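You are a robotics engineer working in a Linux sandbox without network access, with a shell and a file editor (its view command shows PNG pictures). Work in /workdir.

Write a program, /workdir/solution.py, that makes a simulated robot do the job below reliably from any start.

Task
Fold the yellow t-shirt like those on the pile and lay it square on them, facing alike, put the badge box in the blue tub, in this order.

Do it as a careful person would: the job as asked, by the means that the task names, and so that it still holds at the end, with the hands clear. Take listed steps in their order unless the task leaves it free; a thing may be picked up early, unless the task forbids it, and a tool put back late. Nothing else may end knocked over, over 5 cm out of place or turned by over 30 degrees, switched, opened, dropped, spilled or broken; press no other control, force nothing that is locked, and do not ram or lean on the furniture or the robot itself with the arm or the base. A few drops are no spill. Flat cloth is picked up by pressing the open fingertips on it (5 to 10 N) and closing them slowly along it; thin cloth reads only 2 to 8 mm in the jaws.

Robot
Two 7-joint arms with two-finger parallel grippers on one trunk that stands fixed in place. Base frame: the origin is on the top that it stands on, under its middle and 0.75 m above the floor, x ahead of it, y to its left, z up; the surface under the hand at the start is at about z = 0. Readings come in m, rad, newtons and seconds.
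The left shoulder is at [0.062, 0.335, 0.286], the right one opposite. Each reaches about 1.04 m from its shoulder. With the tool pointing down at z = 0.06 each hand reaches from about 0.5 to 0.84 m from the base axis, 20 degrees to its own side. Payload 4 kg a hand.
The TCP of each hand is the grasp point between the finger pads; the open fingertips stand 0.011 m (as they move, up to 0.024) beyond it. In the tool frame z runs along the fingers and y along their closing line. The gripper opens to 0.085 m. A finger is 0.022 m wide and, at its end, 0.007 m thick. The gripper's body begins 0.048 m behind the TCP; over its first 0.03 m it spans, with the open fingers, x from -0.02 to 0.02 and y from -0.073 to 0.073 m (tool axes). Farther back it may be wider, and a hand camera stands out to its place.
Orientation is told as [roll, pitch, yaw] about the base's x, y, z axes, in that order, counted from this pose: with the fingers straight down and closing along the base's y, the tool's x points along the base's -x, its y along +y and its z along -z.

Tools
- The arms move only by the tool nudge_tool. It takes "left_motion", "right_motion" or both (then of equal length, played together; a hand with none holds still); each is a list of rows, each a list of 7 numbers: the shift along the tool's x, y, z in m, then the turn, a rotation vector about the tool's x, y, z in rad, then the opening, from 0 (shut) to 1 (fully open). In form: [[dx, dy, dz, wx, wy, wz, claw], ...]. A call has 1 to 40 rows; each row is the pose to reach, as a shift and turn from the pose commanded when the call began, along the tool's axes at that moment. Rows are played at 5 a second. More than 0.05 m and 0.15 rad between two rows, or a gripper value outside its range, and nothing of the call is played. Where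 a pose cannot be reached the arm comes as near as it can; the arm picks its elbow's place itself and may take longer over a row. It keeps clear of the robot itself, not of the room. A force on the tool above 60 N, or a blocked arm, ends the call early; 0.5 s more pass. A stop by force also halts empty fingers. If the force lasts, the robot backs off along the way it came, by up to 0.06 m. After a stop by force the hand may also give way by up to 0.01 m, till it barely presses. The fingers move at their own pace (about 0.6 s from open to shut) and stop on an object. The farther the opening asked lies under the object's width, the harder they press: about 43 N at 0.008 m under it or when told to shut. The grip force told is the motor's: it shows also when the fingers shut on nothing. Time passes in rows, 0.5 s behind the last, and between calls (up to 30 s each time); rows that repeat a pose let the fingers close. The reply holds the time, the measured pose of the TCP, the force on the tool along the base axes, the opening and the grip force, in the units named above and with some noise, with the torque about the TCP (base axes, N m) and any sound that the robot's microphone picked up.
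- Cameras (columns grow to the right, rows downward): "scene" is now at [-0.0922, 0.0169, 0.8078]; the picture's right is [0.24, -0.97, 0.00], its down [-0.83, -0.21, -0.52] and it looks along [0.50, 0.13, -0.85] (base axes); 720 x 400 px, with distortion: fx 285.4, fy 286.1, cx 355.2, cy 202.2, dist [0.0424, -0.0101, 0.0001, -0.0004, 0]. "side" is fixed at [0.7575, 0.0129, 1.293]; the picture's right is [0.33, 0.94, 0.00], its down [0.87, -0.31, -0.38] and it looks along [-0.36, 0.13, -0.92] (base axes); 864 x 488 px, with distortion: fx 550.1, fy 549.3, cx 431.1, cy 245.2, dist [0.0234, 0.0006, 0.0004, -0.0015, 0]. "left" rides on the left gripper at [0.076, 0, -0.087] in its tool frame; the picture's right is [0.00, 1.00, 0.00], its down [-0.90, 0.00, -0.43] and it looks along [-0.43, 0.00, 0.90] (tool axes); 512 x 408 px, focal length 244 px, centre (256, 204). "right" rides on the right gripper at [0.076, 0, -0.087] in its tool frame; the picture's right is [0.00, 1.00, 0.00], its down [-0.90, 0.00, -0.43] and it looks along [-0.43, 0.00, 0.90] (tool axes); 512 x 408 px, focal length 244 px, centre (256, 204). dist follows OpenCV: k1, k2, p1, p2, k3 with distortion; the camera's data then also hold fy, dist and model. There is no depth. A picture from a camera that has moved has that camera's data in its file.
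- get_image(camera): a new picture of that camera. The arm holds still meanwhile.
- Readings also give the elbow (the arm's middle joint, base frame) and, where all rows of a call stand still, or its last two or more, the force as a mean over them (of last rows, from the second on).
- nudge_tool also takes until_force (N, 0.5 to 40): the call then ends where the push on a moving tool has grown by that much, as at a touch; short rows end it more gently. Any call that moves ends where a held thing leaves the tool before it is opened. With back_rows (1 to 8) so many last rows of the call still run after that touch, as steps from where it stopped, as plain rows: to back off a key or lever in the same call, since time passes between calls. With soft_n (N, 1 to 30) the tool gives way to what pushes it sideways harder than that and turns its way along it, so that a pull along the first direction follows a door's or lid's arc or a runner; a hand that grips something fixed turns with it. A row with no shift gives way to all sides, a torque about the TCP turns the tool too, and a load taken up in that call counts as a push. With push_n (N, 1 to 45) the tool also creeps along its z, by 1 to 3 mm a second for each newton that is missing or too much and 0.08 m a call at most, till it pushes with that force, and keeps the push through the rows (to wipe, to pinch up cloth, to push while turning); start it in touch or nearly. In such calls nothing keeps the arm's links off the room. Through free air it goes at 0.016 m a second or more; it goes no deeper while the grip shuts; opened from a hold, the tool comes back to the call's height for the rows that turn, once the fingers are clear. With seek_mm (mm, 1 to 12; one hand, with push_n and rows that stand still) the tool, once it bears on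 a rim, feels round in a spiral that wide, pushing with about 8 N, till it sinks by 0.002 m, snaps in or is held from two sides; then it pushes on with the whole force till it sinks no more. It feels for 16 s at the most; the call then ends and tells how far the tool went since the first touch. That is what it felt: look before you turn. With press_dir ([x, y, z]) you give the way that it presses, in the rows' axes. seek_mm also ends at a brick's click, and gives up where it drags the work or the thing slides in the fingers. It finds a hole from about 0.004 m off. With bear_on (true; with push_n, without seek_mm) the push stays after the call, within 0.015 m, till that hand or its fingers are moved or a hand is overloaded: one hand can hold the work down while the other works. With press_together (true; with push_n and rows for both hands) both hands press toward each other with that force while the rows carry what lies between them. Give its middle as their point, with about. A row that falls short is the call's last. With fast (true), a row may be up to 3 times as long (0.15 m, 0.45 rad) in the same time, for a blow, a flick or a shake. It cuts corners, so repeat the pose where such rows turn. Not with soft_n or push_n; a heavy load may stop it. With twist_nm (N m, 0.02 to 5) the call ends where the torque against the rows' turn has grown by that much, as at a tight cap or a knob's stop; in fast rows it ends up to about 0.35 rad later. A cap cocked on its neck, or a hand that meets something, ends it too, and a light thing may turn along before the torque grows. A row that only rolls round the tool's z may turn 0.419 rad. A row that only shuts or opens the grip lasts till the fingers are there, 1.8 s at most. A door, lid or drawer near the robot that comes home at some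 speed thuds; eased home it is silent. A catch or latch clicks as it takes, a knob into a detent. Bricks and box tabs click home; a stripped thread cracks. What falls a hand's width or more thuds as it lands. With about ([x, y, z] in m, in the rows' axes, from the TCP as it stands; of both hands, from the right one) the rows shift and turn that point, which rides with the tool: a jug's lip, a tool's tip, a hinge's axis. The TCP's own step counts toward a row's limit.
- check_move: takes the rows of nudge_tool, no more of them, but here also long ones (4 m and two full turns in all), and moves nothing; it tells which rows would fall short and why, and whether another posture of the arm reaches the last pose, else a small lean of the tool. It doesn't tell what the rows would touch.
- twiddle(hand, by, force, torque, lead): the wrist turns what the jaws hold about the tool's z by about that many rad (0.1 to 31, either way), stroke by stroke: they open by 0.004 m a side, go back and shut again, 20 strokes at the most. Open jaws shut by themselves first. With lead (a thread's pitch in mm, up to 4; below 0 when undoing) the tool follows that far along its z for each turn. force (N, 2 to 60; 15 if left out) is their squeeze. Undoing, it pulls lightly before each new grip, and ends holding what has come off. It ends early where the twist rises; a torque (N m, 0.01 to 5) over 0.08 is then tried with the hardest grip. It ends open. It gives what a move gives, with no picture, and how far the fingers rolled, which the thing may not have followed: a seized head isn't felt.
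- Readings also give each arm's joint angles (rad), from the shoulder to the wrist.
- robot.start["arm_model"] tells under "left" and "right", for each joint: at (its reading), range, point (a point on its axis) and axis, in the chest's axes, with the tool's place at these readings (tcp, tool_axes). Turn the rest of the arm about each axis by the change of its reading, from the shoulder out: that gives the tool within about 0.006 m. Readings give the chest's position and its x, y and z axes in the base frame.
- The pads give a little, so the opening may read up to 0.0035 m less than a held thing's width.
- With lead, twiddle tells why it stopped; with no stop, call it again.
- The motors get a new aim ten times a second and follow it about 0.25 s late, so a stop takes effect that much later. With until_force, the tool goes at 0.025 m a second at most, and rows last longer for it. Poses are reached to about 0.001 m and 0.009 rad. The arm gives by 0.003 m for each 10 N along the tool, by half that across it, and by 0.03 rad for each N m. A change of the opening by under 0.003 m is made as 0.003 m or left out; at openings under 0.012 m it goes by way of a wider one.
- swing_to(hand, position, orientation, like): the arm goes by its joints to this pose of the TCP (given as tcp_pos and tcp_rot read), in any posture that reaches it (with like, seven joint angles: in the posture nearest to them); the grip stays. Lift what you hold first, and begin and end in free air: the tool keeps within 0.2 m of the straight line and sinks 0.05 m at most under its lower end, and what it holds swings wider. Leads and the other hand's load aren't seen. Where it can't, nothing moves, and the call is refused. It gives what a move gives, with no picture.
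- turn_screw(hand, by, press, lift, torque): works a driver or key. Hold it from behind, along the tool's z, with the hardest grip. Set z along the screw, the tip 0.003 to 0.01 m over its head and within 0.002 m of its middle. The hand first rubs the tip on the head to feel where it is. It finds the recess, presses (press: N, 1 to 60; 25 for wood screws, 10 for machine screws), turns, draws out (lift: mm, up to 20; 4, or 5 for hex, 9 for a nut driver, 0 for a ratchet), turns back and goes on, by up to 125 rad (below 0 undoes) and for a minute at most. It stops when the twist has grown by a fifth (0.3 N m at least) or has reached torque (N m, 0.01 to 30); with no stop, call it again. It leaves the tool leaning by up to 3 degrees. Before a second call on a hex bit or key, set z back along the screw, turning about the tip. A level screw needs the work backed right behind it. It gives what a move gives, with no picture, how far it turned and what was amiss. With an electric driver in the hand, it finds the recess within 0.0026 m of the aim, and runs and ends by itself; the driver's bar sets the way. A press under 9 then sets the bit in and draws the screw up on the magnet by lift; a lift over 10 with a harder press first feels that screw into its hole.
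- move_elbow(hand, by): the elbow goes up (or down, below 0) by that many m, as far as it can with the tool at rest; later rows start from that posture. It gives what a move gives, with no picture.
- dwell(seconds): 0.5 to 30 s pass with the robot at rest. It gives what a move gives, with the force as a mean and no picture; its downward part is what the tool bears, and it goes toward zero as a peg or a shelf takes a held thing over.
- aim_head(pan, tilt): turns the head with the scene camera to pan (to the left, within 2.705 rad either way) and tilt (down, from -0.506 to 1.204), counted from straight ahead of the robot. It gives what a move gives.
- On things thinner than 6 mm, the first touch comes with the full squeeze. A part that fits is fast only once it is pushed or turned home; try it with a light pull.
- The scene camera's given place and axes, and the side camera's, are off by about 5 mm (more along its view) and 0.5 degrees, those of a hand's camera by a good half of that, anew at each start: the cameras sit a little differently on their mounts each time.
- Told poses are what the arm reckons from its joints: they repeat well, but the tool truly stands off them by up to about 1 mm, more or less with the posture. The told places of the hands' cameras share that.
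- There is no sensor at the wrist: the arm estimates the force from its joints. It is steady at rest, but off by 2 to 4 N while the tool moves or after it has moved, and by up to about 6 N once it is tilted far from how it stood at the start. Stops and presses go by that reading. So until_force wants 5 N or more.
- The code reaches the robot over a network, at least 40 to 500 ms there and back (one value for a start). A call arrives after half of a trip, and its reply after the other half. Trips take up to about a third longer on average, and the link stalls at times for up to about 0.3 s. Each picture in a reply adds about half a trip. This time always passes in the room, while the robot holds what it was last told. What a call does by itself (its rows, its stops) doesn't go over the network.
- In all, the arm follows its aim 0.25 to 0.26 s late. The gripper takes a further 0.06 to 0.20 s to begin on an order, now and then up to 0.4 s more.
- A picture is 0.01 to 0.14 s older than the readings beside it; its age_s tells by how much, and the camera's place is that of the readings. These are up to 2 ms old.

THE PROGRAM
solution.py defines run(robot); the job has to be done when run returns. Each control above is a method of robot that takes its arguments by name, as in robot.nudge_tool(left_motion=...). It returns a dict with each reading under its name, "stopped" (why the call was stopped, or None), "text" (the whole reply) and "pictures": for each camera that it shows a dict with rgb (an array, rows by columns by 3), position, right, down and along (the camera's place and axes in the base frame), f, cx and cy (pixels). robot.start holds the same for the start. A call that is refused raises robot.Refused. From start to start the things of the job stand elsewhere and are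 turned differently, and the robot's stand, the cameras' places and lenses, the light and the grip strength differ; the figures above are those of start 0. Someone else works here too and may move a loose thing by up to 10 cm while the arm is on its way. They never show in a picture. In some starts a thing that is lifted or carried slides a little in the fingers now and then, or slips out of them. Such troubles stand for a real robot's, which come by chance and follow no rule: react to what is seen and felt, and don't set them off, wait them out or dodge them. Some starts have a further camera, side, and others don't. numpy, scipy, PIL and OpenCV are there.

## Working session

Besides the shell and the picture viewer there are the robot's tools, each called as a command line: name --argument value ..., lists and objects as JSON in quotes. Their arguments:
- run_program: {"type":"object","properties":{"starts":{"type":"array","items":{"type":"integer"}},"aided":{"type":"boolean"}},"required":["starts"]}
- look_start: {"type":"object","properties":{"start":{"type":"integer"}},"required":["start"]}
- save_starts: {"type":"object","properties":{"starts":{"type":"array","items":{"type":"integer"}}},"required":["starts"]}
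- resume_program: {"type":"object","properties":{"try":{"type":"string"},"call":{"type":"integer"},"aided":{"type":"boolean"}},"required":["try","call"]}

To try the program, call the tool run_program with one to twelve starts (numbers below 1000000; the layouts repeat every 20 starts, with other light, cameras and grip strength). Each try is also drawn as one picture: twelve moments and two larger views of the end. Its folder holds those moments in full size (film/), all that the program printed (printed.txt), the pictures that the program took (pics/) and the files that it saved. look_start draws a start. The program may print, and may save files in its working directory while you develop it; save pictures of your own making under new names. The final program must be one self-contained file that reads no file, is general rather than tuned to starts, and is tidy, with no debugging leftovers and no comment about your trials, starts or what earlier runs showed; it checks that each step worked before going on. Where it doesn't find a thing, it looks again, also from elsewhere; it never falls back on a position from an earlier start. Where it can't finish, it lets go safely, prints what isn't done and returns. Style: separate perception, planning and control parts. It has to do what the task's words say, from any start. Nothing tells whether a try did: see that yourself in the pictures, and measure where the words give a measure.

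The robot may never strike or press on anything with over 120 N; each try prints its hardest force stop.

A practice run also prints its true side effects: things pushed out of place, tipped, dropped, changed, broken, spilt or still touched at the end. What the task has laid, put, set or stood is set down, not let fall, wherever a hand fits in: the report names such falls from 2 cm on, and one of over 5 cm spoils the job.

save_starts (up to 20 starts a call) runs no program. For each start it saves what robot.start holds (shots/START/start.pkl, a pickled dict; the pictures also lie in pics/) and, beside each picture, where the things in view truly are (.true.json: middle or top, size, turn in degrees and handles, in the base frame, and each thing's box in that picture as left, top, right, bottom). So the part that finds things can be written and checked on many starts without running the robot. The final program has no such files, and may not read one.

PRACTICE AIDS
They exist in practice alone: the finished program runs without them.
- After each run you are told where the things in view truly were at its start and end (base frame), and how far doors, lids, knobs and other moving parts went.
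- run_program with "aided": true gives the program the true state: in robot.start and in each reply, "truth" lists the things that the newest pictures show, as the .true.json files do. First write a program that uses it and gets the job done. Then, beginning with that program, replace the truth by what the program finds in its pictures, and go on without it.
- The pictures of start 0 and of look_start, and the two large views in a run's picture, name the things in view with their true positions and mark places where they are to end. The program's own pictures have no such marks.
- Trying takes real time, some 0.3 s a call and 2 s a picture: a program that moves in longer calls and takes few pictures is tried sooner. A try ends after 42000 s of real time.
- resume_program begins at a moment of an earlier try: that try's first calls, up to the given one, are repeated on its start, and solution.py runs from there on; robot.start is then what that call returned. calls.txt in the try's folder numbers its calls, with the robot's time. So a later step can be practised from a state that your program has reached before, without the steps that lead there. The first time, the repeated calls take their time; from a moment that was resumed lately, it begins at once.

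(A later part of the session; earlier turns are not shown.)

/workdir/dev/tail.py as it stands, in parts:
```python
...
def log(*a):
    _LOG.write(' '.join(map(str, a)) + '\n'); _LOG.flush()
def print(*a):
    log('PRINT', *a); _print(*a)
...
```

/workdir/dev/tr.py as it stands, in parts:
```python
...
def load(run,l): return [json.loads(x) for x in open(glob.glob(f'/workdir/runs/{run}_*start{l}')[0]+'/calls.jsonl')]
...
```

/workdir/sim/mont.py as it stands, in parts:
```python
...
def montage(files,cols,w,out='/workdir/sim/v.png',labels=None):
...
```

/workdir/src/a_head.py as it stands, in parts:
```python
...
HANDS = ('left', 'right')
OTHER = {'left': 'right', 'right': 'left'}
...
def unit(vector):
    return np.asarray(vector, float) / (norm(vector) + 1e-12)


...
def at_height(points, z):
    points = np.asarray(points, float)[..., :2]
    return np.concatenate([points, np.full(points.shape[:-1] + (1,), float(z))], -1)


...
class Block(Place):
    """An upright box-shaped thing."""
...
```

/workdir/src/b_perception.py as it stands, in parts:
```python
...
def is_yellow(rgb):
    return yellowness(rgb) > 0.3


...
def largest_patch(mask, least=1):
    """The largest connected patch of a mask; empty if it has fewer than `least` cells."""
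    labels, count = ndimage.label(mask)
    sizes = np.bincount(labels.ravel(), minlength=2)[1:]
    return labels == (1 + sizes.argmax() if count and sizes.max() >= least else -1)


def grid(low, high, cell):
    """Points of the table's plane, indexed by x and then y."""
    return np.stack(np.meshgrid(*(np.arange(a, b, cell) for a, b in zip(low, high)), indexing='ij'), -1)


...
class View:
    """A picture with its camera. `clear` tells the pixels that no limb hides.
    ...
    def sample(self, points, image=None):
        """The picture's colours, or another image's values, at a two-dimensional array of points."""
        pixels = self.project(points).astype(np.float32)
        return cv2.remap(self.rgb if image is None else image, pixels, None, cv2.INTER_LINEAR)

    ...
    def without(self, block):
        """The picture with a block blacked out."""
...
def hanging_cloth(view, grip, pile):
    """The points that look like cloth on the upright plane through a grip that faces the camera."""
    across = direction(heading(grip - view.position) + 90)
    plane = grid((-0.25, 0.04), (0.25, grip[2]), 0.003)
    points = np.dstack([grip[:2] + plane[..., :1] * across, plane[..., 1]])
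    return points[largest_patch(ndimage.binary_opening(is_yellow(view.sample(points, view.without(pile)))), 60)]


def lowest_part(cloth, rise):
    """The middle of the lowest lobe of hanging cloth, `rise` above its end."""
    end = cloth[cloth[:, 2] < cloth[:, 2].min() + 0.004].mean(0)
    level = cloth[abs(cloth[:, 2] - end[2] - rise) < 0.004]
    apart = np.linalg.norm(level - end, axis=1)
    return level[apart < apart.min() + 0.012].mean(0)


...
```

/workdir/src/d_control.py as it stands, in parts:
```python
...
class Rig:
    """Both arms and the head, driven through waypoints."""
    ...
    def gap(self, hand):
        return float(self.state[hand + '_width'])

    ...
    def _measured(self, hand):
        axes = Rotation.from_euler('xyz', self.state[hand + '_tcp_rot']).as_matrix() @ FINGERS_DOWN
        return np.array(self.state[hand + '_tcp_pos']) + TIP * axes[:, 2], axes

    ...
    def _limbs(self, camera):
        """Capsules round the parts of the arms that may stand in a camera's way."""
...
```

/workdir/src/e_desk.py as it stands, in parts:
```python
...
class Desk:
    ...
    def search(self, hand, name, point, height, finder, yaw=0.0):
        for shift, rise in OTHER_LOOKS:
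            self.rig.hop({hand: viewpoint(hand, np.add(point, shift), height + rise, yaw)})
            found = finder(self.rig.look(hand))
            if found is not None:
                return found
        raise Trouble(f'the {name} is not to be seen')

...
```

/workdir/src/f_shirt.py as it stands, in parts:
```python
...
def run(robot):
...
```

View /workdir/sim/v.png

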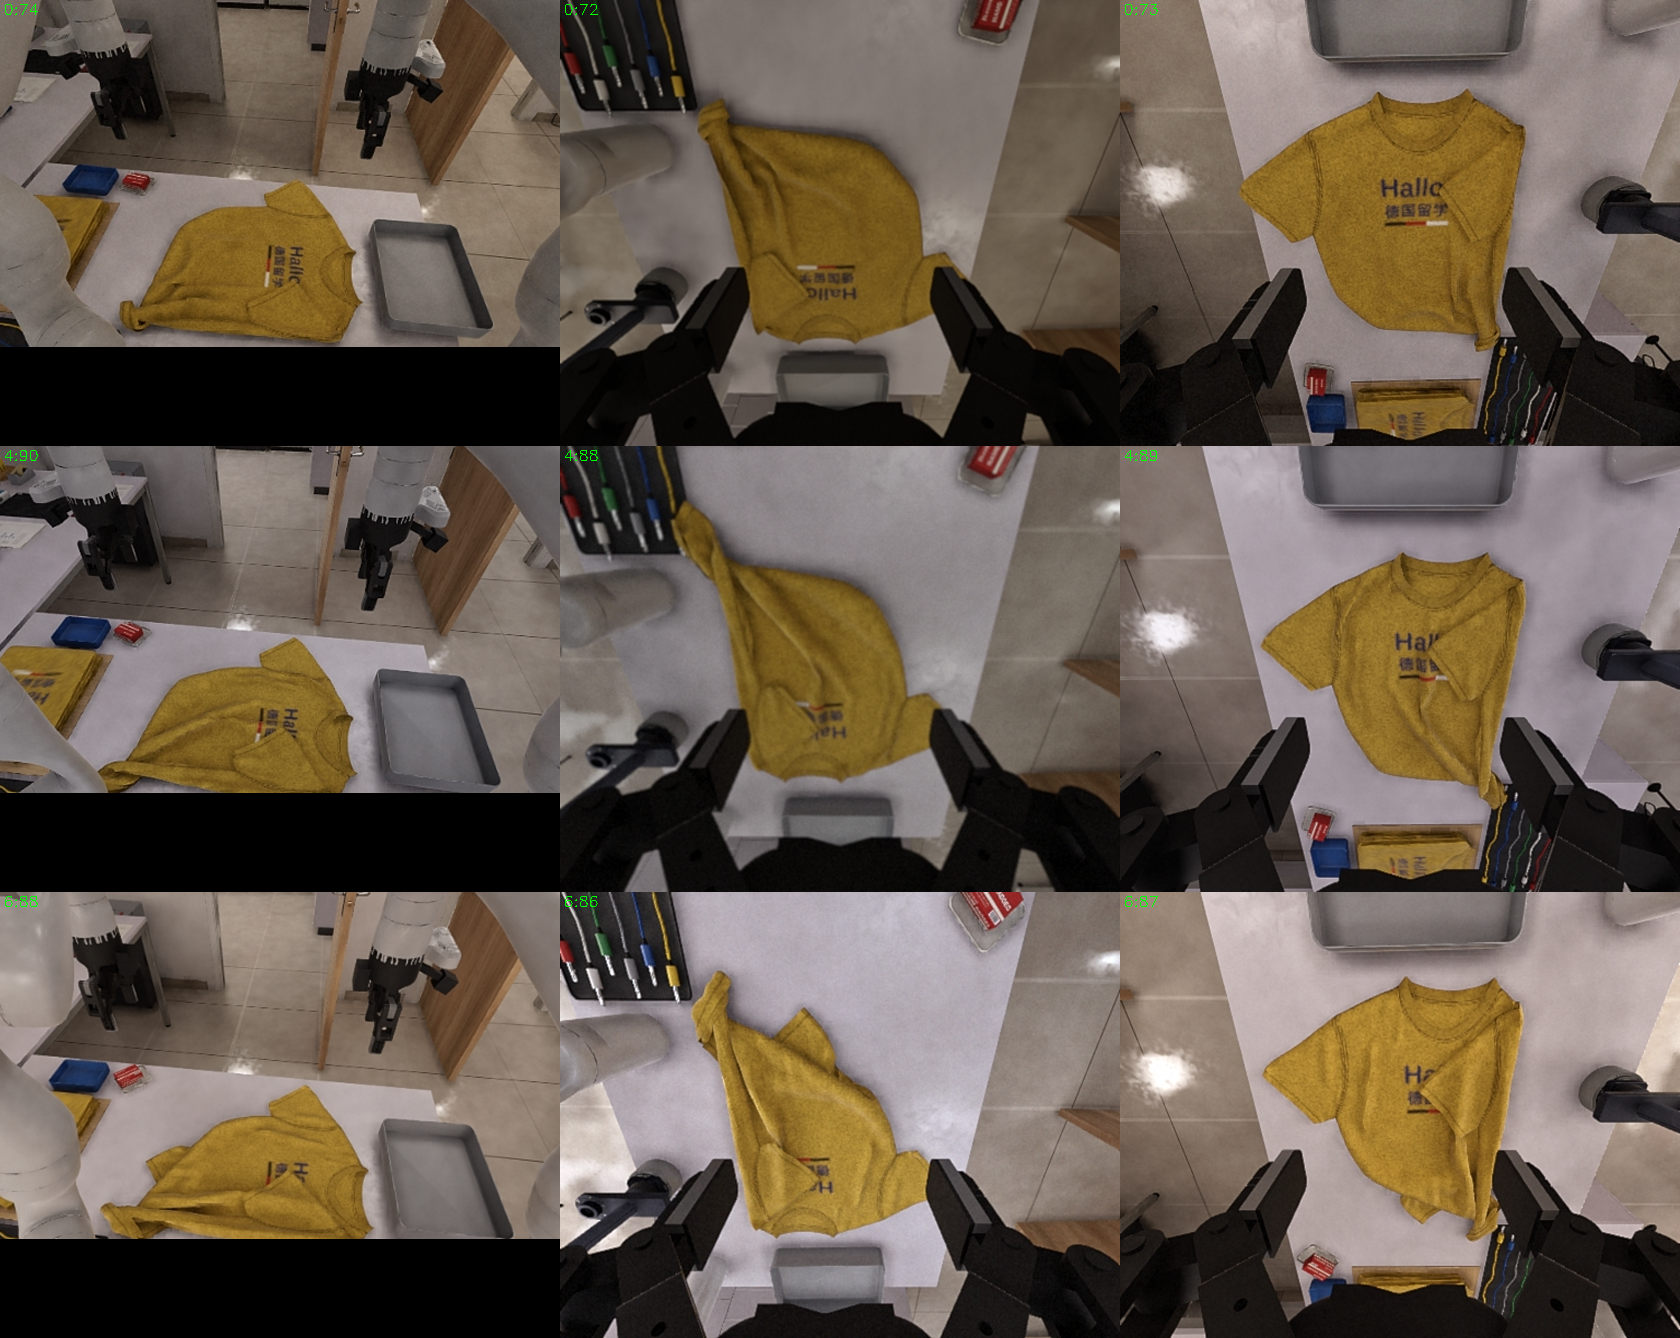

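```bash
cd /workdir; cat runs/006_start5/pics/$(ls runs/006_start5/pics | grep right.json | tail -1); echo; cat > dev/real.py <<'E'
"""offline access to real tries: views with limbs, states"""
import json,glob,re,os,sys,numpy as np,cv2
sys.path.insert(0,'/workdir/sim'); import mont
np.set_printoptions(precision=3,suppress=True,linewidth=220)
for _f in sorted(glob.glob('/workdir/src/?_*.py')): exec(compile(open(_f).read(),_f,'exec'))
class Try:
    def __init__(s,run,lane):
        s.dir=glob.glob(f'/workdir/runs/{run}_*start{lane}')[0]; s.lane=lane
        s.calls=[d for d in map(json.loads,open(s.dir+'/calls.jsonl')) if 'r' in d]; s.log=open(s.dir+'/log.txt').read().split('\n')
        s.files={}
        for cam in('scene','left','right','side'):
            fs=[f for f in sorted(glob.glob(f'{s.dir}/pics/*_{cam}.png')) if not os.path.basename(f).startswith('000_')]
            for d,f in zip([d for d in s.calls if d['name']=='get_image' and d['kw']['camera']==cam],fs): s.files[d['n']]=(cam,f)
    def state(s,n): return [d['r'] for d in s.calls if d['n']<=n and 'left_tcp_pos' in d['r']][-1]
    def truth(s,n,name='yellow t-shirt'): return [t for d in s.calls if d['n']<=n for t in d['r'].get('truth') or [] if t['name']==name][-1]
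    def marks(s,key): return [int(re.search(r'\[(\d+)\]',l)[1]) for l in s.log if re.search(key,l) and re.search(r'\[(\d+)\]',l)]
    def rig(s,n):
        r=Rig.__new__(Rig); r.state=s.state(n); return r
    def tip(s,n,h): return s.rig(n)._measured(h)[0]
    def last(s,n,cam): return max(k for k,(c,f) in s.files.items() if k<=n and c==cam)
    def view(s,n,cam=None):
        if cam: n=s.last(n,cam)
        cam,f=s.files[n]; p=json.load(open(f[:-3]+'json')); p['rgb']=cv2.imread(f)[...,::-1]; r=s.rig(n)
        return View(p,r._limbs(cam),r.gap(cam) if cam in HANDS else None)
    def pile(s,n=999):
        l=[l for l in s.log if re.search(r'< .*find_pile B',l) and int(re.search(r'\[(\d+)\]',l)[1])<=n][-1]; v=[float(x) for x in re.findall(r'-?\d+\.?\d*',l.split('B(')[1])]
        return Block(v[0],v[1],v[2],v[3:6])
E
cat > dev/q1.py <<'E'
from real import *
for lane in range(12):
    T=Try('006',lane)
    for k,n in enumerate(T.marks('< .*find_tip ')[:3]):
        cam=T.files[n][0]; holder=OTHER[cam]; grip=T.tip(n,holder); pile=T.pile(n); lv,hv=T.view(n),T.view(n,'scene')
        cloth=hanging_cloth(lv,grip,pile); spot=lowest_part(cloth,.022); off=np.arange(-.14,.14,.002); d=unit(spot-lv.position); line=spot+np.outer(off,d)
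        hits=is_yellow(hv.sample(line[None],hv.without(pile))); run=np.flatnonzero(largest_patch(hits[0],4))
        c=np.array(T.truth(n)['own_corners']); c=c[c[:,2].argmin()]; side=np.cross(d,[0,0,1])
        nxt=[d_ for d_ in T.calls if d_['n']>n and d_['name']=='nudge_tool'][0]['r'][cam+'_width']
        print(lane,k,'spot',spot,'run',off[run[[0,-1]]] if len(run) else None,'true low corner: along %.3f side %.3f dz %.3f'%((c-spot)@d,(c-spot)@side,c[2]-spot[2]),'w',nxt)
E
cd dev; python q1.py
```

```text
{"position": [0.4622, 0.0867, 0.4408], "right": [0.7234, -0.6904, -0.0036], "down": [-0.6213, -0.6533, 0.4326], "along": [-0.3011, -0.3107, -0.9016], "f": 244.5, "cx": 256.0, "cy": 204.0, "age_s": 0.024}
0 0 spot [ 0.591 -0.083  0.298] run [0.044 0.08 ] true low corner: along 0.074 side 0.008 dz -0.033 w 0.0024
0 1 spot [0.613 0.074 0.223] run [0.066 0.138] true low corner: along -0.036 side 0.008 dz -0.024 w 0.0041
1 0 spot [ 0.589 -0.086  0.277] run [0.024 0.068] true low corner: along 0.061 side 0.001 dz -0.024 w 0.0022
1 1 spot [0.6   0.077 0.196] run [-0.044  0.086] true low corner: along 0.040 side -0.004 dz -0.012 w 0.0019
2 0 spot [ 0.573 -0.095  0.271] run [-0.008  0.03 ] true low corner: along 0.013 side 0.008 dz -0.024 w 0.0028
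2 1 spot [0.567 0.097 0.223] run None true low corner: along -0.049 side 0.023 dz -0.031 w 0.0037
3 0 spot [ 0.57  -0.097  0.268] run [0.012 0.046] true low corner: along 0.009 side 0.007 dz -0.023 w 0.0024
3 1 spot [0.56  0.099 0.217] run None true low corner: along -0.090 side 0.040 dz -0.023 w 0.004
4 0 spot [ 0.571 -0.094  0.274] run [0.004 0.058] true low corner: along 0.021 side 0.007 dz -0.021 w 0.0024
4 1 spot [0.64 0.06 0.22] run [0.016 0.138] true low corner: along -0.039 side -0.009 dz -0.030 w 0.0036
5 0 spot [ 0.586 -0.088  0.28 ] run [0.024 0.088] true low corner: along 0.053 side 0.015 dz -0.022 w 0.0024
5 1 spot [0.634 0.065 0.208] run [-0.076  0.094] true low corner: along 0.075 side -0.008 dz -0.008 w 0.0
5 2 spot [0.643 0.066 0.211] run [-0.07   0.076] true low corner: along 0.067 side -0.007 dz -0.012 w 0.0
6 0 spot [ 0.57  -0.097  0.271] run [-0.014  0.028] true low corner: along 0.001 side -0.001 dz -0.024 w 0.0025
6 1 spot [0.62  0.074 0.217] run [-0.056  0.138] true low corner: along -0.072 side -0.054 dz -0.022 w 0.0028
7 0 spot [ 0.588 -0.083  0.274] run [0.004 0.07 ] true low corner: along 0.024 side 0.004 dz -0.025 w 0.0024
7 1 spot [0.61  0.078 0.214] run [-0.036  0.084] true low corner: along 0.011 side -0.001 dz -0.018 w 0.0024
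8 0 spot [ 0.584 -0.087  0.283] run [0.014 0.07 ] true low corner: along 0.027 side 0.005 dz -0.024 w 0.0025
8 1 spot [0.621 0.069 0.22 ] run [-0.01   0.138] true low corner: along -0.018 side 0.023 dz -0.022 w 0.0025
9 0 spot [ 0.578 -0.091  0.268] run [-0.002  0.044] true low corner: along 0.020 side 0.007 dz -0.019 w 0.0024
9 1 spot [0.633 0.067 0.202] run [-0.068  0.112] true low corner: along 0.082 side -0.006 dz -0.009 w 0.0
9 2 spot [0.644 0.067 0.202] run [-0.068  0.086] true low corner: along 0.063 side -0.008 dz -0.011 w 0.0
10 0 spot [ 0.574 -0.094  0.271] run [-0.02  0.01] true low corner: along -0.014 side 0.004 dz -0.029 w 0.0023
10 1 spot [0.631 0.066 0.223] run [-0.09   0.138] true low corner: along -0.057 side -0.010 dz -0.035 w 0.0023
11 0 spot [ 0.564 -0.096  0.271] run [-0.006  0.028] true low corner: along -0.002 side 0.007 dz -0.024 w 0.0024
11 1 spot [0.604 0.078 0.214] run [-0.074  0.086] true low corner: along 0.056 side -0.007 dz -0.024 w 0.0024
11 2 spot [ 0.612 -0.076  0.25 ] run [-0.018  0.046] true low corner: along 0.034 side -0.013 dz -0.020 w 0.0024
```

```bash
cd /workdir/dev; cat > q2.py <<'E'
from real import *
ims=[];labs=[]
for lane in (0,1,2,4,6,7,8,10,11):
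    T=Try('006',lane); n=T.marks('< .*take_side ')[0]+1
    if n not in T.files or T.files[n][0]!='side': n=T.marks('find_doubled')[0]; v=T.view(n,'scene')
    else: v=T.view(n)
    P=at_height(grid((.1,-.3),(.7,.3),.0011),.004)[::-1,::-1]
    ims.append(np.ascontiguousarray(np.clip(v.sample(P)*1.3,0,255)[...,::-1].astype(np.uint8))); labs.append(f'{lane}:{n}')
mont.montage(ims,3,545,labels=labs)
E
python q2.py
```

```text
(no output)
```

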